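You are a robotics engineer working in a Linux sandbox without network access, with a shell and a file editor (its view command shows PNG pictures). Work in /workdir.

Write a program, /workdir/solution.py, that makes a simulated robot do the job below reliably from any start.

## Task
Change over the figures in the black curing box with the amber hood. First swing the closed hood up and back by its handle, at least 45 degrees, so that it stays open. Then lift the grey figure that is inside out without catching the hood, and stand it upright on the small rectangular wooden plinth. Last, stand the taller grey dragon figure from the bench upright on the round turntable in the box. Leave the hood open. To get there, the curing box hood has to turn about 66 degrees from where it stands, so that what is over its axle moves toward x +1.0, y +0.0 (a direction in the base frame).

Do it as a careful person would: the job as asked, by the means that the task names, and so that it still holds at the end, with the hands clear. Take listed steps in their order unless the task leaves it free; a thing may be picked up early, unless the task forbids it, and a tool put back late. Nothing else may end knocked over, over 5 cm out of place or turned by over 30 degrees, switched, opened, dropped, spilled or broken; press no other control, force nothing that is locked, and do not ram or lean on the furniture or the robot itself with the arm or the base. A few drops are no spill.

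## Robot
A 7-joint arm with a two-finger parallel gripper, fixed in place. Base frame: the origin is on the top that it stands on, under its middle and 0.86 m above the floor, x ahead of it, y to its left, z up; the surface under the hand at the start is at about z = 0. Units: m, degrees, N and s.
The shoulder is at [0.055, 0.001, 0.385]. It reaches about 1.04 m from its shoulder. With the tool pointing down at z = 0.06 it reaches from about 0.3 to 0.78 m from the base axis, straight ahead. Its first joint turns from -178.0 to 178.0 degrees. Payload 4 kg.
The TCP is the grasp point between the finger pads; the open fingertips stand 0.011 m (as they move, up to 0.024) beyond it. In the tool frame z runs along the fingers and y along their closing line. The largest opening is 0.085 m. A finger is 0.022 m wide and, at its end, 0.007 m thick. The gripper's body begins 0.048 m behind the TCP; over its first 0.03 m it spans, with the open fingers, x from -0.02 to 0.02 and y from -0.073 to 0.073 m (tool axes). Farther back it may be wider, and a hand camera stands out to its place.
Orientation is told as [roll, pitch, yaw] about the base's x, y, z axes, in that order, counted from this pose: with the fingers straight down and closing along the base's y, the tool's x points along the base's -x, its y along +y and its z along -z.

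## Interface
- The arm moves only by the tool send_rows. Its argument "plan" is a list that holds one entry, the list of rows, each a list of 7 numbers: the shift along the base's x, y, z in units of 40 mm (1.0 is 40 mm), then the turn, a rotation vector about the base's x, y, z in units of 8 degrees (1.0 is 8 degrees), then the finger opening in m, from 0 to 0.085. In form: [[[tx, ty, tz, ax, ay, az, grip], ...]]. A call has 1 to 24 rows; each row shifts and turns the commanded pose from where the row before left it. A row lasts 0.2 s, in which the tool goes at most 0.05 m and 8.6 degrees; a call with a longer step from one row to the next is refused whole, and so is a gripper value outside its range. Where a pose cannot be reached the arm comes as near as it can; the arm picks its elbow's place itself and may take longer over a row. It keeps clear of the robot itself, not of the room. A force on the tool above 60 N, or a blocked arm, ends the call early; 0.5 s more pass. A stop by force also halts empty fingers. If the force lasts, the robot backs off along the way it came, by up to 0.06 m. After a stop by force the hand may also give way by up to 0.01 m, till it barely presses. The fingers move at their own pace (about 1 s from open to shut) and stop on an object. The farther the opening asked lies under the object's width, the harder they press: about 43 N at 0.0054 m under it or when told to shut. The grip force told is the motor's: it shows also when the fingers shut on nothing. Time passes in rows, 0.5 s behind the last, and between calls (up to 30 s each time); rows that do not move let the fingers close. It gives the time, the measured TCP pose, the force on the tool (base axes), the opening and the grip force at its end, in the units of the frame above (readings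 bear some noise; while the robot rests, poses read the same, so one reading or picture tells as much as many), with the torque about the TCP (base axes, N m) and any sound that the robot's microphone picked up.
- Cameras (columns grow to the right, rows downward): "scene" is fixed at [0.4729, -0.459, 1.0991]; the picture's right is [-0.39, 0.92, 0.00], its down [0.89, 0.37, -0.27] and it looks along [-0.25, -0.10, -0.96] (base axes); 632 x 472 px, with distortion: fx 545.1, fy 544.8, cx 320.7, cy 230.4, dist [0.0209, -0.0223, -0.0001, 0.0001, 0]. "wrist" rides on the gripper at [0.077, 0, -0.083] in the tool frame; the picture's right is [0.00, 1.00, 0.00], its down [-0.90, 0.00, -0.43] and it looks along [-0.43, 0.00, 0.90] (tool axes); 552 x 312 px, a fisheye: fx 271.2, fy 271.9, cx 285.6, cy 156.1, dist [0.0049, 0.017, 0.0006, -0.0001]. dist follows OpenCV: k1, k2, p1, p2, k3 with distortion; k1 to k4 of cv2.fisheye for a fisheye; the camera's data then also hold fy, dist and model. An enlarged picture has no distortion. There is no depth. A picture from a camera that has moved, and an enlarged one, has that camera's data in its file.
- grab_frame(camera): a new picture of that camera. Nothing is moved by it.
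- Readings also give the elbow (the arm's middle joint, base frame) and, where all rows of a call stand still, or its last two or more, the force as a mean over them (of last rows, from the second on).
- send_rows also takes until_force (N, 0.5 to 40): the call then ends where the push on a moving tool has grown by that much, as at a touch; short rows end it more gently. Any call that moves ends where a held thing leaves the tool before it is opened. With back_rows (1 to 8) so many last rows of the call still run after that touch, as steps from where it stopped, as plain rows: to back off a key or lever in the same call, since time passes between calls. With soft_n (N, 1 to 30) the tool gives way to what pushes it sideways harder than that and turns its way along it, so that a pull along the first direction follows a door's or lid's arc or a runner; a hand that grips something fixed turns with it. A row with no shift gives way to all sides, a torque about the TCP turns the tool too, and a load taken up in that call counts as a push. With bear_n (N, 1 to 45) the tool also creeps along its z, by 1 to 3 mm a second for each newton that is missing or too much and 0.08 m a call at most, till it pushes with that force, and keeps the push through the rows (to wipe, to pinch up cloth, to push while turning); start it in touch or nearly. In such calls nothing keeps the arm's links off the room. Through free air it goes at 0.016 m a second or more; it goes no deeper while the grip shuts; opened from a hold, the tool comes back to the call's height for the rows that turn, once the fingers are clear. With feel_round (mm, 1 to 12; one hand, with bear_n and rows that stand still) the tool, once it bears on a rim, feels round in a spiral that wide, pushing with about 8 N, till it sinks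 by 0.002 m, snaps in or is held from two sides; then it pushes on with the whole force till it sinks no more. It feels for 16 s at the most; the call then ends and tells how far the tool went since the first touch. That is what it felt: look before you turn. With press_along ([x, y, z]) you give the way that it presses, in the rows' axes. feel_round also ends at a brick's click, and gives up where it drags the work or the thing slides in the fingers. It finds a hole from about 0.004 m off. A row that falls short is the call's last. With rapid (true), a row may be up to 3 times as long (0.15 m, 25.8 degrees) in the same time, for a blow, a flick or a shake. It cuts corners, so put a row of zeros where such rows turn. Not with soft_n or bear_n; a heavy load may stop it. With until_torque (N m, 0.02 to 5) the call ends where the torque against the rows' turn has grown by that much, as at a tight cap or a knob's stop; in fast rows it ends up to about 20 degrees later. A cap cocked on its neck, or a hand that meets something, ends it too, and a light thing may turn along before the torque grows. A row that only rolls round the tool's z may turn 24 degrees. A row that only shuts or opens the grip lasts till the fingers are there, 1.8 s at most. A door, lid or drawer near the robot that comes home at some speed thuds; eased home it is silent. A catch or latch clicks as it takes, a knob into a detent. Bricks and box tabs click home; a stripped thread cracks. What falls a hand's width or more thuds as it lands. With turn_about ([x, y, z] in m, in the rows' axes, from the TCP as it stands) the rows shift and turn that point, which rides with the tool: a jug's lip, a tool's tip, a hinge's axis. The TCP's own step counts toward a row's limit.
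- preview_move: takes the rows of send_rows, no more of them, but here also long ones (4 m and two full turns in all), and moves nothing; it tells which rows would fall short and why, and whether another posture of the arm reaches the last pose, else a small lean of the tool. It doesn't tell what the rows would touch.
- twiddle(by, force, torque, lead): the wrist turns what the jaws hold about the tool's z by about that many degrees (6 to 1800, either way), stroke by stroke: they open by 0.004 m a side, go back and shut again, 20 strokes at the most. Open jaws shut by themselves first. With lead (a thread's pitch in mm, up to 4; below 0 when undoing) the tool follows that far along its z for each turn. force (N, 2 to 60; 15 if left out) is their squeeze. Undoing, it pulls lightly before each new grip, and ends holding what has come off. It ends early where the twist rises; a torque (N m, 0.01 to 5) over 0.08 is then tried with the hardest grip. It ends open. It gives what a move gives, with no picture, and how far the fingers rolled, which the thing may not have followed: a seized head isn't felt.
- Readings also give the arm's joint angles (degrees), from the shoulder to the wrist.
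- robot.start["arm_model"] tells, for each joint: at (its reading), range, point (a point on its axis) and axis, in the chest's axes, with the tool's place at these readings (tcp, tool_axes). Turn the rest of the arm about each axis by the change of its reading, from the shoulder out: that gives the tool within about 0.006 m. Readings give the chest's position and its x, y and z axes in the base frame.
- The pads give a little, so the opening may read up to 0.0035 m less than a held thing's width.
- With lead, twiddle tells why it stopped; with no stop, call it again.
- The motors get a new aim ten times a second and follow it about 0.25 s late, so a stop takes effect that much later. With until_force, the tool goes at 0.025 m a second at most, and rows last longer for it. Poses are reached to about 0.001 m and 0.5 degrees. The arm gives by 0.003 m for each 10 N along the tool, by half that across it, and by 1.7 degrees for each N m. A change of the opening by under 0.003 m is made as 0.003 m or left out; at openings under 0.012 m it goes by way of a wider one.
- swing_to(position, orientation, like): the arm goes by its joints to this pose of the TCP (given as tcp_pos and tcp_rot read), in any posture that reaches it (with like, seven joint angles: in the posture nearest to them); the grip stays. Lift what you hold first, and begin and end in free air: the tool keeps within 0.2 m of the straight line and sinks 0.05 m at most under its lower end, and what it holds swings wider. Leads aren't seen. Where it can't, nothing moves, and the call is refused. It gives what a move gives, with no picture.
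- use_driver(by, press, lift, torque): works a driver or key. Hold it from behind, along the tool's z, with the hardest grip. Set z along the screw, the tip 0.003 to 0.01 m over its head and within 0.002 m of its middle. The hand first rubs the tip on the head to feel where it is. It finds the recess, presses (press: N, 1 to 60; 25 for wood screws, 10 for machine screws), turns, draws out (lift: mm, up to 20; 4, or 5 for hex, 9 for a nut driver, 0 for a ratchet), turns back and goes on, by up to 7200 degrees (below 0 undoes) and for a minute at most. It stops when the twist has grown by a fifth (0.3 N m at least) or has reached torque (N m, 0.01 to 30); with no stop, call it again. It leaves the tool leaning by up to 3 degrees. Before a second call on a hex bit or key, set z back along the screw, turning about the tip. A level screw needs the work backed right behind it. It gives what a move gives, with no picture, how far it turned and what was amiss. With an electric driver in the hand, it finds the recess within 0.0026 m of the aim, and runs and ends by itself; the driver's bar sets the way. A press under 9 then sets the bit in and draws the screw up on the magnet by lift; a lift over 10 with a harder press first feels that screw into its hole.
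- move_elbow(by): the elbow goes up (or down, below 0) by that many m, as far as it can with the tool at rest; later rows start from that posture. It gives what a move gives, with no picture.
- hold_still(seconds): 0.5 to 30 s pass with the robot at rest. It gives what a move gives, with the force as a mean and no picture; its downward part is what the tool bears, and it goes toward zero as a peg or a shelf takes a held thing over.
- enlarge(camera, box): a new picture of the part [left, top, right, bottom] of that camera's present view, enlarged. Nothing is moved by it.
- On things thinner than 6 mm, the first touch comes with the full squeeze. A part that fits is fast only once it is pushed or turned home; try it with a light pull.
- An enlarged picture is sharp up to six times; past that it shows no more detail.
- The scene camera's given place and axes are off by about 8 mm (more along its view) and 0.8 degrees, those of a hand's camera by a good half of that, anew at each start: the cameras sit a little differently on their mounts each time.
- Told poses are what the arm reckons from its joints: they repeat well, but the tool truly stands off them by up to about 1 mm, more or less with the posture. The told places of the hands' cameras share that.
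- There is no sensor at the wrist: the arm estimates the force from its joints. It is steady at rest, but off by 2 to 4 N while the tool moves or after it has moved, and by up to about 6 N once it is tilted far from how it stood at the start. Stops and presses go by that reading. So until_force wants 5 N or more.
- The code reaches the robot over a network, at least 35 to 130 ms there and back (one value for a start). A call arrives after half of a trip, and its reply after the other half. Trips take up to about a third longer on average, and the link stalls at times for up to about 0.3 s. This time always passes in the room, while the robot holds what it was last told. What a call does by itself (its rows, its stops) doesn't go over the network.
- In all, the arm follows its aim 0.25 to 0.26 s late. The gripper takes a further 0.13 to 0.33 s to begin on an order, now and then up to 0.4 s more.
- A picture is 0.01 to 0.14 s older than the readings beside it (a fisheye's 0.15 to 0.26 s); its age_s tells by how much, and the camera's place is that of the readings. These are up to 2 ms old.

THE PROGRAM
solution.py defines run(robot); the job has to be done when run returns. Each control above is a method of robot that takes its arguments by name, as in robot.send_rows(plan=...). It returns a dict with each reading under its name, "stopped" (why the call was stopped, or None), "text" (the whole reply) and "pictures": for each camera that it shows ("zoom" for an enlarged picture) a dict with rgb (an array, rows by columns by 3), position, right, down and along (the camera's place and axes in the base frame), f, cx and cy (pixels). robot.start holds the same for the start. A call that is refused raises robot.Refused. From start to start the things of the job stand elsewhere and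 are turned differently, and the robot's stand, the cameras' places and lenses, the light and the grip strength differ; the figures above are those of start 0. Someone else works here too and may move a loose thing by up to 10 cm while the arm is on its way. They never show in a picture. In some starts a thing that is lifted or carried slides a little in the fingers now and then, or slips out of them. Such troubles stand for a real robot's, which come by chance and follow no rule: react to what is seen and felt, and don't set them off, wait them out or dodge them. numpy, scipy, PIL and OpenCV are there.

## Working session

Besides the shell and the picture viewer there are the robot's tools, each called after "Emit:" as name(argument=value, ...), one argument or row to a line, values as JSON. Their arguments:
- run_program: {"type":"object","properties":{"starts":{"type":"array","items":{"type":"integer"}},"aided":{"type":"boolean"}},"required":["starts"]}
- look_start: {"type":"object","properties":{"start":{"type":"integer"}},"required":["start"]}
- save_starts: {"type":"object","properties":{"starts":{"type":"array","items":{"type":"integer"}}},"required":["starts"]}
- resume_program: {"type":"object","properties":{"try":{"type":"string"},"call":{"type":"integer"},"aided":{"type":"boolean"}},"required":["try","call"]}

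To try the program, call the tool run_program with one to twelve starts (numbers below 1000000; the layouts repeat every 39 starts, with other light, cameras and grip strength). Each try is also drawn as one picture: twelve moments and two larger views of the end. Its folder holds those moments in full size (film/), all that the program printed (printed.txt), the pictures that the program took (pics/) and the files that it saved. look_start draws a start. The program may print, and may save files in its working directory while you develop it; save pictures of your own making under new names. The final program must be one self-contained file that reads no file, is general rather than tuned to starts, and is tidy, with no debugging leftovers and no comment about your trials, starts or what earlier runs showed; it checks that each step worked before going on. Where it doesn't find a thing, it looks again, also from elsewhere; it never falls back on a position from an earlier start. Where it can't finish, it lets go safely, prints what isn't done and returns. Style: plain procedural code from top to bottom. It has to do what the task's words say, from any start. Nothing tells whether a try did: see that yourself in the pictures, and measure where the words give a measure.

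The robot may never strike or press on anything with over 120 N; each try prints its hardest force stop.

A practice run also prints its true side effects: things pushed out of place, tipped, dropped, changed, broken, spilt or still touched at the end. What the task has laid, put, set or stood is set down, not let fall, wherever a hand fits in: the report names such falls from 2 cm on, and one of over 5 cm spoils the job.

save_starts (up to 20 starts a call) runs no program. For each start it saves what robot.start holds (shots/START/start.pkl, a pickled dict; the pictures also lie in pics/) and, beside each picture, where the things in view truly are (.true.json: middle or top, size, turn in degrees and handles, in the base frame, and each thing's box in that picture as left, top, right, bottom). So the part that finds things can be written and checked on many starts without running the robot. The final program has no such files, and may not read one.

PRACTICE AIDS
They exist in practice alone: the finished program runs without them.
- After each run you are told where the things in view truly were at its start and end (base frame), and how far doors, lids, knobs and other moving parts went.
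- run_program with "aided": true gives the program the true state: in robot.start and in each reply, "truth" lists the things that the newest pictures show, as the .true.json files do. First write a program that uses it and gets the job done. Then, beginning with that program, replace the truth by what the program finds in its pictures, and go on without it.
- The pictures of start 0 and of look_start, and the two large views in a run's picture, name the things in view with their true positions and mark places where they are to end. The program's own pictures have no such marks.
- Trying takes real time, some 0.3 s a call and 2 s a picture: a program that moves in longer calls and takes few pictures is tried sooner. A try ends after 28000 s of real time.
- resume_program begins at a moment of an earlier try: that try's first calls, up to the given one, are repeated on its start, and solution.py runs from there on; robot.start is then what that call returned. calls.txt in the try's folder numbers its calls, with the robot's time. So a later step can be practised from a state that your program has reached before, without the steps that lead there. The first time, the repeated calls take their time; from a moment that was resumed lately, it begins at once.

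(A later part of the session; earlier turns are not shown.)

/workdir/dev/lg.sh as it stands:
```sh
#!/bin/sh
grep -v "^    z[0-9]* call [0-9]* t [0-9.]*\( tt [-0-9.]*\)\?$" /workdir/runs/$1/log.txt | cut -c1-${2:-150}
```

```bash
cd /workdir; cat src/e_plan.py; cat dev/ls.sh; ls runs/032_start1026 | head -30
```

```text
# ---------------------------------------------------------------- planning

def tilt_of(thing):
    return np.degrees(np.arccos(np.clip(thing.axes[..., 2, 2], -1, 1)))


def is_standing(figure):
    return tilt_of(figure) < 45


def spine(figure):
    return figure.at + np.outer([0.1, 0.45, 0.8], figure.axes[:, 2]) * figure.height


def map_room(moving):
    """Map the floor to carry over, and how far each place is from all but the moving figure."""
    cells, ground = map_cells()
    x, y = cells[..., 0], cells[..., 1]

    def disc(middle, radius, height):
        return height * (np.linalg.norm((ground - middle)[..., :2], axis=-1) < radius)

    known = within(ground, room.plinth, PLINTH_SIZE + 0.03)
    for point in np.concatenate([spine(figure) for figure in room.figures]):
        known |= disc(point, 0.042, True)
    button, post = placed([BUTTON, LAMP_POST], room.box.at, room.box.axes)
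    room.clutter &= ~known
    low = np.max([level(ground), CLUTTER_HEIGHT * room.clutter, disc(button, 0.014, BUTTON[2])], 0)
    tall = [disc(post, 0.012, LAMP_POST[2])]
    tall += [height * ((x > front) & (y > right) & (y < left)) for front, right, left, height in MACHINES]
    tall += [disc(point, 0.033, point[2] + 0.025) for figure in room.figures if figure is not moving
             for point in spine(figure)]
    if room.jug is not None:
        tall += [disc(room.jug.at, JUG_RADIUS + 0.003, JUG_HEIGHT),
                 disc(room.jug.at + 0.085 * room.jug.axes[:, 0], 0.02, JUG_HEIGHT - 0.01)]
    heights = CELL[2] * np.arange(80)
    solid = heights <= np.max([low, *tall], 0)[..., None] + 0.001
    near = (x > -0.1) & (np.abs(y) < 0.12)
    inside = local(ground[near][:, None] + np.outer(heights, UP), hood_at(room.box, room.hood_angle))
    solid[near] |= (np.abs(inside - HOOD_SIZE[2] / 2 * UP) < HOOD_SIZE / 2 + 0.002).all(-1)
    room.distance = distance_transform_edt(~solid, CELL)
    room.floor = maximum_filter(low, footprint=np.hypot(*np.mgrid[-7:8, -7:8]) < 7.1)


def on_map(table, points, order):
    index = np.moveaxis((local(points, room.box) - CORNER) / CELL, -1, 0)
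    return map_coordinates(table, index[:table.ndim], order=order, mode="nearest")


def crowding(centres, radii):
    """0 where all the balls have room, and 1 for each one that just touches something."""
    gaps = on_map(room.distance, centres, 1) - radii
    return (np.clip(1 - gaps / 0.02, 0, 2) ** 3).sum(-1)


def strain(poses):
    """0 for poses that the arm takes with ease, elbow up, and over 1 near its limits or the shelf."""
    arm, fingers = backed(poses, WRIST_BACK)[..., :3] - hand.shoulder, tool_axes(poses)[..., 2]
    span = np.linalg.norm(arm, axis=-1)
    along = np.clip((FOREARM ** 2 + span ** 2 - UPPER_ARM ** 2) / (2 * FOREARM * span), -1, 1)[..., None]
    forearm = along * unit(arm) + np.sqrt(1 - along ** 2) * unit(np.cross(arm, np.cross(arm, UP)))
    bend, lean = np.degrees(np.arccos(np.clip([(forearm * fingers).sum(-1), -fingers[..., 2]], -1, 1)))
    twist = np.abs(poses[..., 5] - bearing(poses) - 180)
    from_shelf = np.linalg.norm(local(hand.shoulder + arm, room.box)[..., :2] - SHELF_CORNER, axis=-1)
    excess = [(span - 0.68) / 0.025, (0.42 - span) / 0.04, (twist - 158) / 10, (30 - bend) / 8, (bend - 108) / 8,
              (lean - 44) / 8, (0.29 - from_shelf) / 0.03]
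    return (np.maximum(excess, 0) ** 2).sum(0)


def way_in(poses):
    """From above, down to the stand-off, then along the fingers to the pose."""
    return [raised(backed(poses, STAND_OFF), 0.06), backed(poses, STAND_OFF), backed(poses, STAND_OFF / 2), poses]


def stance_cost(poses):
    way = np.array(way_in(poses))
    return (crowding(placed(HAND[:, :3], way[..., :3], tool_axes(way)), HAND[:, 3]) + strain(way)).max(0)


def in_tool(figure, pose):
    tool = tool_axes(pose)
    return body((figure.at - pose[:3]) @ tool, tool.T @ figure.axes)


def in_room(held, pose):
    tool = tool_axes(pose)
    return body(pose[:3] + tool @ held.at, tool @ held.axes)


def set_down_poses(held, pose, spots):
    """Poses that stand the held figure on one of the spots, with their costs, best first.

    Its heavy base rights the figure, so it may be left a little tilted where room is short.
    """
    axis = in_room(held, pose).axes[:, 2]
    tilt = tilt_of(in_room(held, pose))
    choices = grid(np.arange(len(spots)), np.arange(0, 360, 5 if len(spots) == 1 else 15) + pose[5],
                   np.unique(np.minimum([0, 8, 16, 24, 32], tilt)))
    spot, yaw, left = spots[choices[:, 0].astype(int)], choices[:, 1], choices[:, 2]
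    righting = Rotation.from_rotvec(np.outer(tilt - left, unit(np.cross(axis, UP))), degrees=True).as_matrix()
    angles = on_level(angles_of(righting @ tool_axes(pose)), yaw)
    foot = on_level(spot, level(spot) + BASE_RADIUS * np.sin(np.radians(left)))
    poses = pose_of(foot - tool_axes(np.c_[foot, angles]) @ held.at, angles)
    cost = (stance_cost(poses) + (left / 16) ** 2 + 0.003 * np.abs(poses - pose)[:, 3:].sum(1)
            + 4 * np.linalg.norm(poses[:, :2] - pose[:2], axis=1))
    order = np.argsort(cost)
    return poses[order], cost[order]


def from_button(points):
    return np.linalg.norm((local(points, room.box) - BUTTON)[..., :2], axis=-1)


def free_spots(figure):
    """The nearest level places with room for the figure, well back from the bench's edge, or else its goal."""
    spots = grid(*around(figure.at, 0.24, 0.03), [0.0])
    spots = np.concatenate([[figure.goal.at], on_level(spots, level(spots))])
    even = np.ptp(level(spots[:, None] + circle(0.032, 8)), axis=1) == 0
    roomy = on_map(room.distance, on_level(spots, level(spots) + 0.06), 1) > 0.045
    bare = on_map(room.floor, spots, 0) <= level(spots) + 0.001
    depth = local(spots, room.box)[:, 0]
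    spots = spots[even & roomy & bare & (from_button(spots) > 0.07) & (depth > -0.43) & (depth < 0.025)]
    spots = spots[np.argsort(np.linalg.norm(spots - figure.at, axis=1))[:20]]
    return spots if len(spots) else figure.goal.at[None]


def grasp_poses(figure, spots):
    """Poses to take the figure in, with their costs, best first. A lying one is taken by its base."""
    if is_standing(figure):
        yaw, lean = grid(np.arange(0, 360, 4), figure.lean + np.arange(-14, 15, 7)).T
        turn, leeway, shift, extra = np.array(figure.grips).T
        facing = np.degrees(np.arctan2(figure.axes[1, 0], figure.axes[0, 0]))
        off = ((facing - yaw[:, None] - turn + 180) % 360 - 180) / leeway
        costs = np.minimum(0.7 * off ** 2, 6) + extra
        cost = costs.min(1) + ((lean - figure.lean) / 12) ** 2
        grip = figure.at + figure.grip_height * UP + turned(yaw=yaw)[:, :, 1] * shift[np.abs(off).argmin(1), None]
        poses = backed(pose_of(grip, np.c_[0 * yaw, -lean, yaw]), 0.005)
    else:
        heading = np.degrees(np.arctan2(figure.axes[1, 2], figure.axes[0, 2]))
        yaw, lean = grid(np.add.outer([heading, heading + 180], [-8, 0, 8]).ravel(), np.arange(-42, 43, 6)).T
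        poses = backed(pose_of(figure.at + 0.009 * figure.axes[:, 2], np.c_[0 * yaw, -lean, yaw]), 0.008)
        over_its_body = tool_axes(poses)[:, :, 2] @ figure.axes[:, 2] < -0.58
        cost = 50 * over_its_body + 30 * (1 - np.abs(np.cos(np.radians(yaw - heading))))
    cost = cost + stance_cost(poses)
    best = np.argsort(cost)[:24]
    cost = cost[best] + [set_down_poses(in_tool(figure, pose), pose, spots)[1][0] for pose in poses[best]]
    return poses[best][np.argsort(cost)], np.sort(cost)


def lay_ways(figure, held, nodes, count):
    """Ways of the hand that take the figure's foot through the nodes, with their lengths and costs.

    The figure keeps as low as the things under it and beside the hand allow, so that it cannot fall far.
    """
    rim = placed(circle(BASE_RADIUS, 8), held.at, held.axes)
    core = held.at + np.outer([0.45, 0.8], held.axes[:, 2]) * figure.height
    balls = np.concatenate([HAND, np.c_[rim + 0.008 * held.axes[:, 2], [0.0] * 8], np.c_[core, [0.028] * 2]])
    ways = np.concatenate([np.linspace(nodes[:, k], nodes[:, k + 1], count, axis=1) for k in range(4)], 1)
    feet, tools = ways[..., :3].copy(), tool_axes(ways)
    floor = on_map(room.floor, feet, 0)
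    underside = np.concatenate([placed(rim, 0 * UP, tools)[..., 2], placed(core, 0 * UP, tools)[..., 2] - 0.026], -1)
    ways[..., :3] = on_level(feet - tools @ held.at, floor + CARRY_GAP - underside.min(-1))
    lifts = np.array([0, 0.012, 0.03, 0.05, 0.075, 0.11, 0.15])
    centres = placed(balls[:, :3], ways[..., :3], tools)
    costs = np.stack([0.25 * crowding(centres + lift * UP, balls[:, 3]) + lift + 10 * lift ** 2 for lift in lifts], -1)
    ways[..., 2] += lifts[costs.argmin(-1)]
    lengths = (np.linalg.norm(np.gradient(feet[..., :2], axis=1), axis=-1)
               + 0.001 * np.abs(np.gradient(ways[..., 3:], axis=1)).sum(-1))
    hazards = floor - level(feet) + np.clip(0.07 - from_button(feet), 0, 0.03) * 30
    drops = ways[..., 2] + underside.min(-1) - level(feet)
    return ways, np.cumsum(lengths, 1), drops, ((0.05 + costs.min(-1) + hazards + 0.1 * strain(ways)) * lengths).sum(1)


def carry_way(figure, held, ends):
    """The cheapest way to just over one of the end poses: on to a place with room, turn there, then on.
    The last part may lead through a gate before the box.

    Gives its poses and how many of them make up the next leg. A leg ends low over the ground.
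    """
    start, ends = (np.concatenate([p[..., :3] + tool_axes(p) @ held.at, p[..., 3:]], -1) for p in (hand.pose, ends))
    turning = np.concatenate([[start[:3]], ends[:, :3], bench_cells(0.05)])
    turning = turning[local(turning, room.box)[:, 0] > min(-0.45, local(start[:3], room.box)[0] - 0.001)]
    nodes = np.tile(start, (1 + len(GATES), len(turning), len(ends), 5, 1))
    nodes[..., 2:, :] = ends[:, None]
    nodes[..., 1:4, :3] = turning[:, None, None]
    nodes[1:, ..., 3, :3] = placed(GATES, room.box.at, room.box.axes)[:, None, None]
    nodes = nodes.reshape(-1, 5, 6)
    costs = np.concatenate([lay_ways(figure, held, part, 12)[-1] for part in np.array_split(nodes, 8)])
    ways, gone, drops, costs = lay_ways(figure, held, nodes[np.argsort(costs)[:16]], 60)
    way, gone, drops = ways[costs.argmin()], gone[costs.argmin()], drops[costs.argmin()]
    ramped = (way[:, 2] - 3 * np.maximum(np.abs(gone - gone[:, None]) - 0.008, 0)).max(1)
    drops += ramped - way[:, 2]
    way[:, 2] = ramped
    kept = np.diff((gone[-1] - gone) // 0.012, append=-1) != 0
    way, gone, low = way[kept], gone[kept], drops[kept] < CARRY_GAP + 0.014
    halts = low & (gone > 0.04) & (~np.roll(low, -1) | (gone > 0.16)) & (gone[-1] - gone > 0.03)
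    halts[-1] = True
    log("way", round(costs.min(), 3), way[-1].round(3), "drop", drops.max().round(3), "leg", round(gone[halts.argmax()], 2), round(gone[-1], 2))
    return np.concatenate([[raised(hand.pose, max(0.0, way[0, 2] - hand.pose[2]))], way]), halts.argmax() + 2
#!/bin/sh
# short log: no truth lines unless $2
/workdir/dev/lg.sh $1 220 | grep -v "plinth now\|^jug\|^pregrip\|^hood\|change\|^way\|  lift\|^at \|^box" | sed 's/ r \[\([^]]*\)\] yaw [-0-9.]* / r \1 /; s/ d \[\([^]]*\)\] yaw [-0-9.]* / d \1 /; s/\([^0-9]\)0\./\1./g; s/,//g; s/ call [0-9]* t [0-9.]*//; s/ tt .*//' | { [ -n "$2" ] && cat || grep -v "^    z"; } | cut -c1-130 | awk '/^held/{printf "%s h(%s %s t%s)", "", $2,$3,$NF; h=1; next} {if(h)print ""; h=0; print}'
calls.txt
film
film.png
log.txt
pics
printed.txt
solution.py
z001.pkl
z002.pkl
z003.pkl
z004.pkl
z005.pkl
z006.pkl
z007.pkl
z008.pkl
z009.pkl
z010.pkl
z011.pkl
z012.pkl
z013.pkl
z014.pkl
z015.pkl
z016.pkl
z017.pkl
z018.pkl
z019.pkl
z020.pkl
z021.pkl
z022.pkl
z023.pkl
```

```bash
cd /workdir; cat runs/032_start1026/log.txt | cut -c1-200 | sed -n 1,110p; cat runs/032_start1026/printed.txt
```

```text
    z001 call 1 t 0
    z002 call 4 t 2.6
    z003 call 7 t 5.2
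    z004 call 10 t 8.2
    z005 call 13 t 10.6
    z006 call 16 t 15.2
    z007 call 19 t 19.6
box [0.465, -0.689, -0.15] 0.94 [2.0, -1.0, -8.0, 2.0, -5.0, 0.0]
    z008 call 22 t 22.6
hood 0.2 0.85
    z009 call 33 t 52.1
hood 73.0 0.61
    z010 call 36 t 55.0
    z011 call 39 t 57.8
    z012 call 42 t 61.0
    z013 call 45 t 63.4
plinth [0.218, -0.671, 0.0] 0.91
jug [0.146, -0.363, 0.0] [0.0, -1.0] 0.8
    z014 call 48 t 67.7
    z015 call 51 t 69.7
    z016 call 54 t 71.6
  plinth now [-1.0, -1.0, 0.0] 0.86
fit dragon [0.278, -0.503, 288.3] 0.81 1.37
    z017 call 57 t 76.1
    z018 call 60 t 78.0
    z019 call 63 t 80.0
fit robot figure [0.441, -0.689, 59.25] 0.7 1.13
lying robot figure [0.5, -0.772, 343.5, 290.4] 0.57 0.17
grasp [0.439, -0.688, 0.097, 0.0, -38.0, -28.0] rel 87 [1.51, 1.57] [1.51]
    z020 call 68 t 89.7
last look 0.35
    z021 call 71 t 94.1
pregrip robot figure [0.4413, -0.6891, 0.048] [[0.511, -0.859, 0.0], [0.859, 0.511, 0.0], [0.0, 0.0, 1.0]]
closed 0.0625 41.4
    z022 call 74 t 97.2
held 0.97 0.97 [0.441, -0.689, 0.084] tilt 0
    z023 call 77 t 99.2
at [0.439, -0.688, 0.109, -0.4, -38.3, -27.8] 0.0625 41
held 0.81 0.81 [0.442, -0.689, 0.096] tilt 0
way 0.013 [0.216, -0.669, 0.086, -0.4, -38.3, -27.8] drop 0.06 leg 0.14 0.23
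    z024 call 81 t 104.0
at [0.298, -0.693, 0.101, -0.4, -38.3, -27.8] 0.0625 42
  change [6.0, -1.0, -2.0, 3.0, -6.0, -2.0]
held 0.47 0.64 [0.302, -0.697, 0.087] tilt 7
way 0.007 [0.215, -0.666, 0.088, -7.172, -33.882, -22.8] drop 0.06 leg 0.11 0.11
    z025 call 85 t 110.5
at [0.215, -0.666, 0.088, -7.0, -33.8, -22.9] 0.0625 41
held 0.75 0.75 [0.218, -0.671, 0.073] tilt 0
  plinth now [2.0, -0.0, 0.0] 0.71
touch 0 0.0625
    z026 call 91 t 120.9
    z027 call 94 t 123.1
    z028 call 97 t 125.1
  plinth now [0.0, -0.0, 0.0] 0.91
fit robot figure [0.216, -0.667, 72.3] 0.73 1.29
    z029 call 100 t 130.5
    z030 call 103 t 133.1
    z031 call 106 t 136.2
    z032 call 109 t 138.7
plinth [0.219, -0.67, 0.0] 0.85
jug [0.146, -0.364, 0.0] [0.0, -1.0] 0.8
    z033 call 112 t 142.6
    z034 call 115 t 144.6
    z035 call 118 t 146.6
  plinth now [-1.0, -2.0, 0.0] 0.86
fit dragon [0.278, -0.503, 286.8] 0.81 1.37
grasp [0.283, -0.513, 0.074, 0.0, -32.0, 40.0] rel -113 [2.43, 2.46] [2.43]
    z036 call 123 t 153.8
last look 0.73
    z037 call 126 t 158.1
pregrip dragon [0.2781, -0.5032, 0.0] [[0.289, 0.957, 0.0], [-0.957, 0.289, 0.0], [0.0, 0.0, 1.0]]
closed 0.0484 40.8
    z038 call 129 t 161.4
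held 0.94 0.94 [0.278, -0.503, 0.053] tilt 0
    z039 call 132 t 163.4
at [0.283, -0.512, 0.086, 0.0, -32.0, 40.0] 0.0484 41
held 0.85 0.85 [0.278, -0.503, 0.065] tilt 0
way 0.037 [0.458, -0.697, 0.134, 0.0, -32.0, -25.0] drop 0.135 leg 0.21 0.35
  !stop 134 stopped in row 13: the held thing left the tool; the commanded pose is now the measured on [0.3134, -0.5094, 0.1337] [0.7, 0.7, -0.3]
    z040 call 136 t 168.2
at [0.314, -0.509, 0.134, 0.4, -32.1, 0.8] 0.0 34
    z041 call 141 t 175.9
    z042 call 144 t 178.7
    z043 call 147 t 181.8
    z044 call 150 t 184.2
plinth [0.219, -0.67, 0.0] 0.86
jug [0.146, -0.363, 0.0] [0.0, -1.0] 0.79
    z045 call 153 t 188.5
    z046 call 156 t 190.5
    z047 call 159 t 192.5
  plinth now [-2.0, -1.0, 0.0] 0.74
fit dragon [0.319, -0.466, 294.3] 0.7 1.29
grasp [0.322, -0.476, 0.074, 0.0, -32.0, 32.0] rel -98 [6.48, 6.52] [6.48]
    z048 call 164 t 199.3
last look 0.65
    z049 call 170 t 209.8
    z050 call 173 t 212.6
    z051 call 176 t 215.5
    z052 call 179 t 217.9
plinth [0.219, -0.671, 0.0] 0.87
jug [0.145, -0.363, 0.0] [0.0, -1.0] 0.79
    z053 call 182 t 222.2
    z054 call 185 t 224.2
    z055 call 188 t 226.2
fit dragon [0.319, -0.466, 293.55] 0.72 1.26
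grasp [0.32, -0.476, 0.074, 0.0, -32.0, 16.0] rel -82 [6.33, 6.36] [7.18]
    z056 call 193 t 232.8
last look 0.48
    z057 call 196 t 237.2
pregrip dragon [0.3194, -0.4659, 0.0] [[0.4, 0.917, 0.0], [-0.917, 0.4, 0.0], [0.0, 0.0, 1.0]]
Stopped, since the dragon was not found. Not done: stand the dragon on the turntable.
```

View /workdir/runs/032_start1026/film.png

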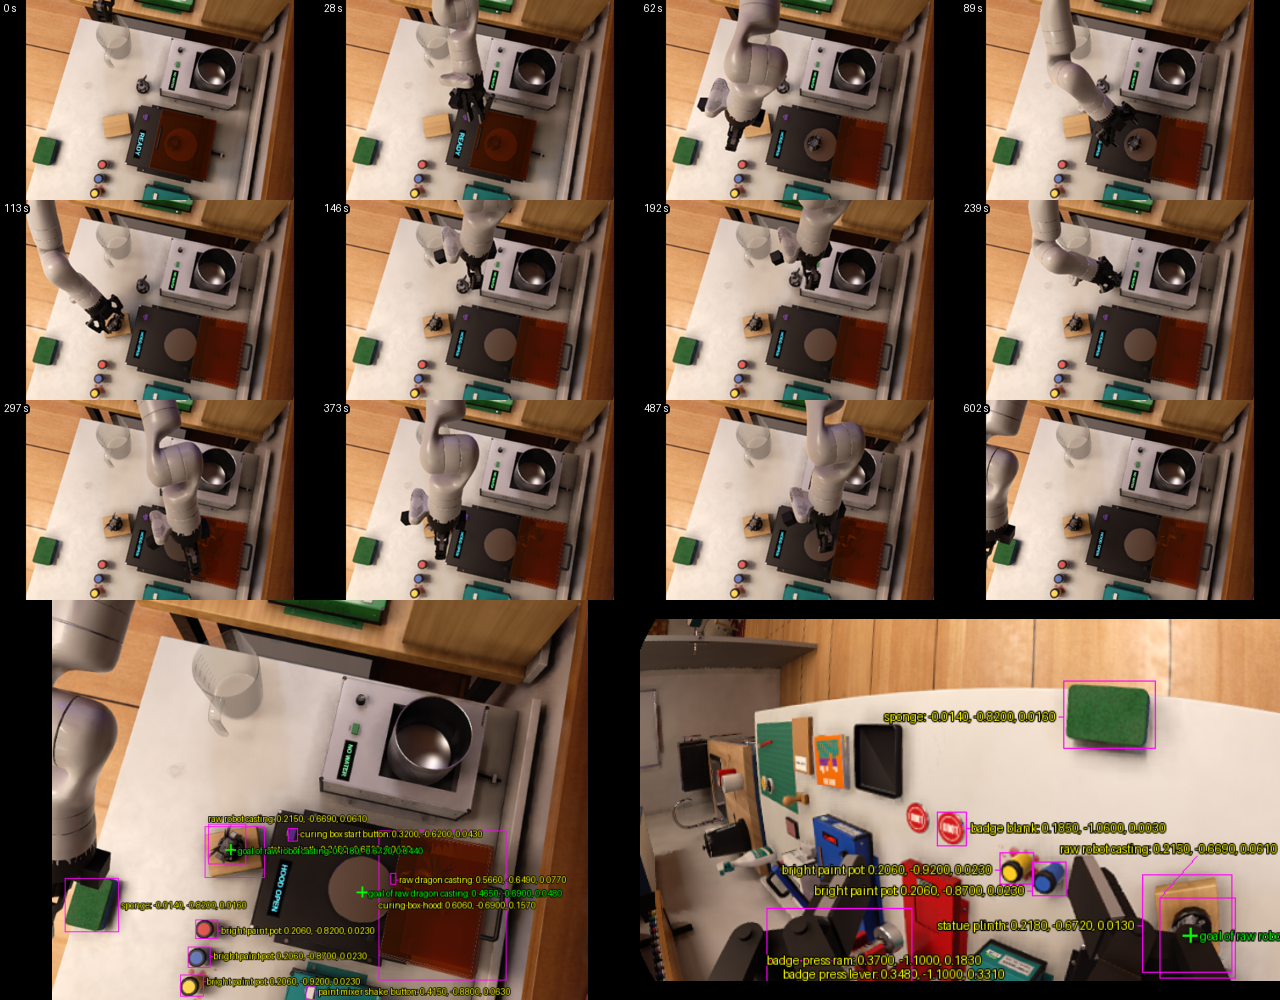

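```bash
cd /workdir; cat runs/032_start1026/log.txt | cut -c1-200 | sed -n 110,150p; sed -n 160,172p runs/032_start1026/calls.txt | cut -c1-250; sed -n 193,215p runs/032_start1026/calls.txt | cut -c1-250; cat dev/h.py
```

```text
pregrip dragon [0.3194, -0.4659, 0.0] [[0.4, 0.917, 0.0], [-0.917, 0.4, 0.0], [0.0, 0.0, 1.0]]
closed 0.0259 41.5
    z058 call 199 t 240.2
  change [6.0, 1.0, 2.0, 5.0, 1.0, -8.0]
held 0.28 0.69 [0.327, -0.47, 0.054] tilt 6
    z059 call 202 t 243.4
at [0.316, -0.476, 0.085, 0.1, -31.3, 15.8] 0.0259 42
held 0.9 0.9 [0.327, -0.466, 0.062] tilt 6
way 0.036 [0.452, -0.689, 0.137, -7.03, -31.116, -9.2] drop 0.135 leg 0.19 0.32
    z060 call 207 t 252.6
at [0.38, -0.593, 0.138, -7.3, -31.4, -8.7] 0.0256 42
  change [3.0, 0.0, -0.0, -1.0, -4.0, 0.0]
held 0.65 0.71 [0.393, -0.592, 0.114] tilt 4
way 0.007 [0.454, -0.69, 0.138, -6.759, -27.193, -13.7] drop 0.02 leg 0.13 0.13
  !stop 209 stopped in row 12: the held thing left the tool; the commanded pose is now the measured on [0.4512, -0.6887, 0.1393] [0.7, 0.2, 0.5]
    z061 call 211 t 259.2
at [0.451, -0.689, 0.139, -6.9, -29.1, -12.0] 0.0 34
    z062 call 216 t 267.6
    z063 call 219 t 269.8
    z064 call 222 t 271.9
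fit dragon [0.527, -0.628, 54.75] 0.16 0.41
lying dragon [0.475, -0.762, 348.75, 261.9] 0.58 0.18
    z065 call 225 t 278.7
    z066 call 228 t 281.5
    z067 call 231 t 284.6
    z068 call 234 t 287.0
plinth [0.218, -0.671, 0.0] 0.86
jug [0.145, -0.363, 0.0] [0.0, -1.0] 0.78
  lift 235 [0.26, -0.29, 0.61] [0.21, -0.3, 0.63] j3 48.0 20.2 j7 -106.1 [-0.0, -0.0, 1.0]
    z069 call 238 t 293.0
    z070 call 241 t 295.1
    z071 call 244 t 297.1
fit dragon [0.527, -0.626, 42.3] 0.2 0.42
lying dragon [0.523, -0.639, 268.2, 224.1] 0.46 0.26
    z072 call 247 t 302.3
    z073 call 250 t 305.1
    z074 call 253 t 307.1
fit dragon [0.529, -0.638, 51.45] 0.1 0.33
lying dragon [0.522, -0.643, 288.75, 261.0] 0.45 0.26
    z075 call 256 t 312.0
    z076 call 259 t 314.8
160 194.3 s preview_move
161 197.0 s send_rows
162 198.4 s send_rows
163 199.3 s send_rows
164 199.4 s enlarge
165 202.5 s send_rows
166 203.2 s send_rows
167 204.8 s send_rows
168 208.8 s send_rows
169 209.8 s send_rows
170 209.8 s enlarge
171 211.6 s send_rows
172 212.6 s send_rows
193 232.9 s enlarge
194 236.3 s send_rows
195 237.2 s send_rows
196 237.3 s enlarge
197 239.2 s send_rows
198 240.2 s send_rows
199 240.2 s enlarge
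200 242.5 s send_rows
201 243.4 s send_rows
202 243.5 s enlarge
203 244.4 s preview_move
204 249.7 s send_rows
205 251.7 s send_rows
206 252.6 s send_rows
207 252.7 s enlarge
208 255.3 s preview_move
209 258.3 s send_rows
210 259.2 s send_rows
211 259.2 s enlarge
212 261.4 s send_rows
213 263.1 s send_rows
214 266.7 s send_rows
215 267.6 s send_rows
import sys,pickle,glob,time,numpy as np,cv2
src=''.join(open(f).read() for f in sorted(glob.glob('/workdir/src/[a-z]_*.py')))
exec(compile(src,'src','exec'),globals())
log=lambda *a:None
STARTS=[0,1,3,5,9,12,14,15,26,33,35,36]
R0=np.diag([-1.,1,-1])
def ld(path):
    r=pickle.load(open(f'/workdir/runs/{path}.pkl','rb')); v=make_view(r['pictures']['zoom']); v.T={t['name']:t for t in r.get('truth',[])}
    if 'p' in r: mask_fingers(v,r['p'],r['R'],r['width']); v.p=r['p']; v.R=r['R']
    return v
_c={}
def dataset(s):
    V={n:ld(f'011_start{s}/{n}') for n in 'v0 v1 v2 v3 h b r p d'.split()}
    try: e=pickle.load(open(f'/tmp/cal{s}.pkl','rb'))
    except Exception: e=mounting_error([V[n] for n in('v0','v1','v2','v3')]); pickle.dump(e,open(f'/tmp/cal{s}.pkl','wb'))
    T={}
    for n in ['d','p','r','b','h','v3','v2','v1','v0']: T.update(V[n].T)
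    return {n:shifted(v,e) for n,v in V.items()},T,e
def mm(v): return np.round(1000*np.asarray(v),1)
def draw(v,P,col=(0,255,0),im=None):
    if im is None: im=np.ascontiguousarray((255*(v.rgb[:,:,::-1]/255.)**0.7).astype(np.uint8))
    for u in project(v,np.reshape(P,(-1,3))):
        if np.abs(u).max()<5000: cv2.circle(im,(int(round(u[0])),int(round(u[1]))),1,col,-1)
    return im
def mont(ims,cols,W=None):
    if W: ims=[cv2.resize(i,(W,W*i.shape[0]//i.shape[1]),interpolation=cv2.INTER_AREA) for i in ims]
    ims=list(ims)
    while len(ims)%cols: ims.append(np.zeros_like(ims[0]))
    cv2.imwrite('/workdir/dev/v.png',np.vstack([np.hstack(ims[i:i+cols]) for i in range(0,len(ims),cols)]))
STARTS2=[0,5,9,15,33,35]
def dataset2(s):
    V={n:ld(f'014_start{s}/{n}') for n in 's0 s1 s2 s3 s4 s5 d0 d1 d2 r0 r1 r2 h o'.split()}
    try: e=pickle.load(open(f'/tmp/cal2_{s}.pkl','rb'))
    except Exception: e=mounting_error([V[f's{i}'] for i in range(6)]); pickle.dump(e,open(f'/tmp/cal2_{s}.pkl','wb'))
    T={}
    for n in list(V)[::-1]: T.update(V[n].T)
    return {n:shifted(v,e) for n,v in V.items()},T,e
def ldz(run,n):
    r=pickle.load(open(f'/workdir/runs/{run}/z{n:03d}.pkl','rb')); v=shifted(make_view(r['pictures']['zoom']),r['err']); v.T={t['name']:t for t in r.get('truth',[])}
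    mask_fingers(v,r['p'],r['R'],r['width']); v.p=r['p']; v.R=r['R']; v.width=r['width']
    return v
def pic(v,gamma=0.7,mask=False):
    im=np.ascontiguousarray((255*(v.rgb[:,:,::-1]/255.)**gamma).astype(np.uint8))
    if mask: im[v.hidden]=im[v.hidden]//2+np.array([60,0,0],np.uint8)
    return im
```

```bash
cd /workdir; cat src/a_head.py src/c_move.py
```

```text
"""Change over the figures in the curing box: open the hood, robot figure out, dragon in."""
import itertools
from types import SimpleNamespace

import cv2
import numpy as np
from scipy.ndimage import distance_transform_edt, gaussian_filter, map_coordinates, maximum_filter
from scipy.optimize import least_squares
from scipy.spatial.transform import Rotation

UP = np.array([0.0, 0.0, 1.0])

# The curing box, in its own frame: origin on the bench under the turntable, x toward the hinge.
BOX_SIZE = np.array([0.29, 0.23, 0.04])
BOX_MIDDLE = np.array([-0.03, 0.0, 0.0])
TABLE_RADIUS, TABLE_TOP = 0.058, 0.048
BUTTON = np.array([-0.145, 0.07, 0.046])
DISPLAY = np.array([-0.145, -0.025, 0.041])
HINGE = np.array([0.092, 0.0, 0.044])
HANDLE = np.array([-0.078, 0.0, 0.197])
HOOD_SIZE = np.array([0.182, 0.19, 0.128])
LAMP_POST = np.array([0.065, -0.07, 0.155])
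HOOD_SWING, HOOD_OPEN = 73, 63
BENCH_SIZE, BENCH_MIDDLE = np.array([0.52, 0.8, 0.0]), np.array([-0.24, 0.0, 0.0])

# Space left to the machines beside the box, in its frame: x from, y from, y to, height.
MACHINES = [(-0.11, 0.165, 0.7, 0.114), (-0.02, 0.165, 0.7, 0.2), (-0.085, -0.7, -0.13, 0.1),
            (-0.2, -0.7, -0.34, 0.32), (-0.35, 0.46, 0.7, 0.15), (-0.07, 0.42, 0.7, 0.32)]
SHELF_CORNER = (-0.05, 0.46)

# Poses of the hand, in the box's frame, that show the bench and the box.
BENCH_LOOKS = [(-0.265, 0.24, 0.4, 0, 0, -40), (-0.385, 0.24, 0.38, 0, 0, 0), (-0.385, 0, 0.36, -20, 0, 0),
               (-0.245, -0.02, 0.32, -20, 15, 0)]
BOX_LOOKS = [(-0.285, 0.06, 0.32, 0, 0, 80), (-0.195, 0.05, 0.3, 0, -25, 0)]
HOOD_LOOK = (-0.15, 0.1, 0.31, 0, -25, -15)
BESIDE_HOOD = (-0.065, 0.1, 0.32)
REST = (-0.3, 0.15, 0.33, 0, 0, 0)

# Places before the box from which a figure can be carried in past the button.
GATES = [(-0.225, -0.015, 0.0), (-0.225, 0.01, 0.0)]

# The loose things.
PLINTH_SIZE = np.array([0.1, 0.08, 0.025])
BASE_RADIUS, BASE_HEIGHT = 0.0255, 0.014
JUG_FOOT, JUG_RADIUS, JUG_HEIGHT = 0.05, 0.06, 0.145
JUG_HANDLE = np.array([[0.065, 0.0095, 0.13], [0.098, 0.0095, 0.128], [0.095, 0.0095, 0.03]])
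CLUTTER_HEIGHT = 0.048

# The figures. Their marks are prominent points, in mm from the middle of the foot. A grip is the
# figure's turn against the hand, its leeway, the hand's shift to the side in m, and its cost.
ROBOT = dict(
    name="robot figure", height=0.08, grip_height=0.045, lean=38, lying_tilt=110,
    grips=[(0, 18, 0, 0), (180, 18, 0, 0), (90, 18, 0, 0.6), (-90, 18, 0, 0.6)],
    marks=[(18, -2, 66), (-19, 0, 66), (3, -3, 74), (-2, 1, 72), (9, 8, 64), (-5, 5, 64), (10, -6, 64),
           (-11, -6, 64), (15, 4, 66), (-12, 3, 62), (14, 11, 70), (-14, 11, 70), (0, -12, 56),
           (7, -19, 34), (5, -22, 24), (3, 19, 24), (-2, 19, 32)])
DRAGON = dict(
    name="dragon", height=0.106, grip_height=0.07, lean=32, lying_tilt=95,
    grips=[(10, 18, 0.002, 0), (62, 14, 0.011, 0.4), (-128, 14, -0.01, 0.4), (110, 10, -0.012, 1),
           (180, 10, -0.004, 1.6)],
    marks=[(4, -9, 102), (-4, -9, 92), (-8, -7, 84), (-10, -1, 80), (-13, 5, 78), (-7, 6, 82), (-15, 13, 90),
           (-16, 19, 94), (-25, 17, 84), (-27, 23, 80), (-29, 14, 70), (-2, 9, 88), (4, 12, 92),
           (14, 16, 93), (28, 20, 82), (29, 15, 70), (13, 0, 56)])

# Balls that cover one half of the open hand: x, y, z and radius in mm, in the tool's frame.
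HALF_HAND = np.array([
    (0, 47, 3, 9), (0, 51, -20, 14), (0, 55, -45, 19), (0, 50, -70, 22), (0, 18, -70, 23), (-33, 5, -88, 22),
    (97, 8, -101, 25), (72, 5, -100, 23), (63, 24, -150, 27), (0, 2, -110, 45), (0, 2, -160, 46),
    (0, 2, -220, 48), (0, 2, -300, 58)]) / 1000
HAND = np.concatenate([HALF_HAND, HALF_HAND * [1, -1, 1, 1]])
UPPER_ARM, FOREARM, WRIST_BACK, LONGEST_ARM, REACH = 0.42, 0.314, 0.31, 0.71, 0.98
OPEN, TRAVEL_HEIGHT, STAND_OFF, CARRY_GAP = 0.085, 0.3, 0.07, 0.012

# The map of the bench: the size of its cells, and its corner in the box's frame.
CELL = np.array([0.006, 0.006, 0.004])
CORNER = np.array([-0.75, -0.51, 0.0])

# What is known of the hand and of the room; filled in as the job goes on.
hand = SimpleNamespace()
room = SimpleNamespace(plinth=SimpleNamespace())


# ---------------------------------------------------------------- geometry

def unit(v):
    return v / (np.linalg.norm(v, axis=-1, keepdims=True) + 1e-12)


def turned(roll=0.0, pitch=0.0, yaw=0.0):
    """Rotation matrices from angles in degrees, which may be arrays."""
    angles = np.stack(np.broadcast_arrays(roll, pitch, yaw), -1)
    matrices = Rotation.from_euler("xyz", angles.reshape(-1, 3), degrees=True).as_matrix()
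    return matrices.reshape(angles.shape + (3,))


def placed(points, at, axes):
    """Points of a body, in the base frame, for one pose of the body or for many."""
    return np.asarray(at)[..., None, :] + np.asarray(points) @ np.swapaxes(axes, -1, -2)


def local(points, thing):
    return (points - thing.at) @ thing.axes


def body(at, axes):
    return SimpleNamespace(at=np.asarray(at, float), axes=axes)


def flat_body(pose):
    """A thing on the bench, from [x, y, yaw]."""
    return body(on_level(pose, 0.0), turned(yaw=pose[..., 2]))


def on_level(xy, z):
    return np.concatenate([xy[..., :2], np.broadcast_to(z, xy.shape[:-1])[..., None]], -1)


def grid(*ranges):
    return np.stack(np.meshgrid(*ranges, indexing="ij"), -1).reshape(-1, len(ranges))


def circle(radius, count=28):
    angle = np.linspace(0, 2 * np.pi, count, endpoint=False)
    return np.stack([radius * np.cos(angle), radius * np.sin(angle), 0 * angle], -1)


def rectangle(size, count=9):
    corners = np.array([[1, 1, 0], [-1, 1, 0], [-1, -1, 0], [1, -1, 0], [1, 1, 0]]) * size / 2
    return np.concatenate([np.linspace(a, b, count) for a, b in zip(corners, corners[1:])])


# ---------------------------------------------------------------- moving
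# A pose of the hand is [x, y, z, roll, pitch, yaw].

def tool_axes(pose):
    return turned(pose[..., 3], pose[..., 4], pose[..., 5]) * [-1, 1, -1]


def bearing(at):
    """The direction of a point from the shoulder."""
    return np.degrees(np.arctan2(at[..., 1] - hand.shoulder[1], at[..., 0] - hand.shoulder[0]))


def pose_of(at, angles):
    """The pose with its yaw counted so that no move between two poses passes the wrist's stop."""
    at, angles = np.broadcast_arrays(np.asarray(at, float), np.asarray(angles, float))
    yaw = bearing(at) + (angles[..., 2] - bearing(at)) % 360
    return np.concatenate([at, angles[..., :2], yaw[..., None]], -1)


def angles_of(tool):
    m = tool * [-1, 1, -1]
    return np.degrees(np.stack([np.arctan2(m[..., 2, 1], m[..., 2, 2]), -np.arcsin(np.clip(m[..., 2, 0], -1, 1)),
                                np.arctan2(m[..., 1, 0], m[..., 0, 0])], -1))


def backed(pose, distance):
    """The pose drawn back along the fingers."""
    return np.concatenate([pose[..., :3] - distance * tool_axes(pose)[..., 2], pose[..., 3:]], -1)


def raised(pose, height):
    return pose + height * np.eye(6)[2]


def note(reply):
    hand.pose = pose_of(reply["tcp_pos"], reply["tcp_rot"])
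    hand.width, hand.squeeze, hand.elbow = reply["width"], reply["finger_force"], np.array(reply["elbow"])
    return reply


def rows_along(poses):
    """One row from each pose to the next."""
    tools = tool_axes(poses)
    turns = Rotation.from_matrix(tools[1:] @ tools[:-1].transpose(0, 2, 1)).as_rotvec(degrees=True)
    return np.c_[np.diff(poses[:, :3], axis=0) / 0.04, turns / 8, [hand.grip] * len(turns)].tolist()


def send(rows, **options):
    """Run the rows. Says whether the robot stopped or fell short on the way."""
    for first in range(0, len(rows), 24):
        reply = note(hand.robot.send_rows(plan=[rows[first:first + 24]], **options))
        if reply["stopped"] or "out of reach" in reply["text"]:
            return True
    return False


def small_steps(poses, step):
    """The way from the hand's pose through these poses, in steps that one row can make."""
    way = [hand.pose]
    for pose in poses:
        gap = pose - way[-1]
        count = int(max(np.linalg.norm(gap[:3]) / step, np.abs(gap[3:]).sum() / 8) + 0.99)
        way += list(np.linspace(way[-1], pose, count + 1)[1:])
    return np.array(way)


def move(*poses, step=0.04, **options):
    way = small_steps(poses, step)
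    return send(rows_along(way), **options) if len(way) > 1 else False


def in_reach(poses):
    way = small_steps(poses, 0.02)
    way = way[np.linspace(0, len(way) - 1, 25).round().astype(int)]
    return "every row is in reach" in hand.robot.preview_move(plan=[rows_along(way)])["text"]


def keep_elbow_up():
    """An elbow that has drifted to the side would sweep the shelves when the arm folds."""
    arm = unit(backed(hand.pose, WRIST_BACK)[:3] - hand.shoulder)
    side = unit(np.cross(UP, arm))
    upper_arm = hand.elbow - hand.shoulder
    if abs(upper_arm @ side) > 0.6 * upper_arm @ np.cross(arm, side):
        note(hand.robot.move_elbow(by=0.2))


def set_grip(opening):
    hand.grip = opening
    send([[0, 0, 0, 0, 0, 0, opening]])


def take_view(target=None, radius=0.1):
    """A wrist picture round the target, or a wide one."""
    send([[0, 0, 0, 0, 0, 0, hand.grip]] * 2)
    tool, lens = tool_axes(hand.pose), hand.lens
    centre, half = np.array([lens.cx, lens.size[1] / 2]), lens.size[1] / 2
    if target is not None:
        seen = ((target - hand.pose[:3]) @ tool - lens.at) @ lens.axes
        centre = [lens.cx, lens.cy] + lens.f * np.arccos(unit(seen)[2]) * unit(seen[:2])
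        half = min(half, lens.f * radius / np.linalg.norm(seen))
    corner = np.clip(centre - half, 0, lens.size - 2 * half)
    reply = hand.robot.enlarge(camera="wrist", box=[int(v) for v in (*corner, *(corner + 2 * half))])
    view = shifted(make_view(reply["pictures"]["zoom"]), lens.error)
    mask_fingers(view, hand.pose[:3], tool, hand.width)
    return view


def begin(robot):
    start = robot.start
    hand.robot, hand.grip, hand.load = robot, OPEN, None
    hand.shoulder = np.array(start["chest position"]) + [0.055, 0, 0]
    note(start)
    picture, tool = start["pictures"]["wrist"], tool_axes(hand.pose)
    view = make_view(picture)
    hand.lens = SimpleNamespace(
        at=(view.at - hand.pose[:3]) @ tool, axes=tool.T @ view.axes, f=view.f, cx=picture["cx"],
        cy=picture["cy"], size=np.array(view.rgb.shape[1::-1]), error=np.zeros(6))


def pose_above(target, pitch):
    """A pose that has the camera straight over the target, leaning outward if that is far."""
    span = min(np.linalg.norm((target - hand.shoulder)[:2]), 0.78)
    over = on_level(hand.shoulder + turned(yaw=bearing(target))[:, 0] * span, TRAVEL_HEIGHT + 0.01)
    pose = pose_of(over, [-max(0, span - 0.48) * 120, pitch, bearing(target) + 90])
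    pose[:2] -= (tool_axes(pose) @ hand.lens.at)[:2]
    return pose
```

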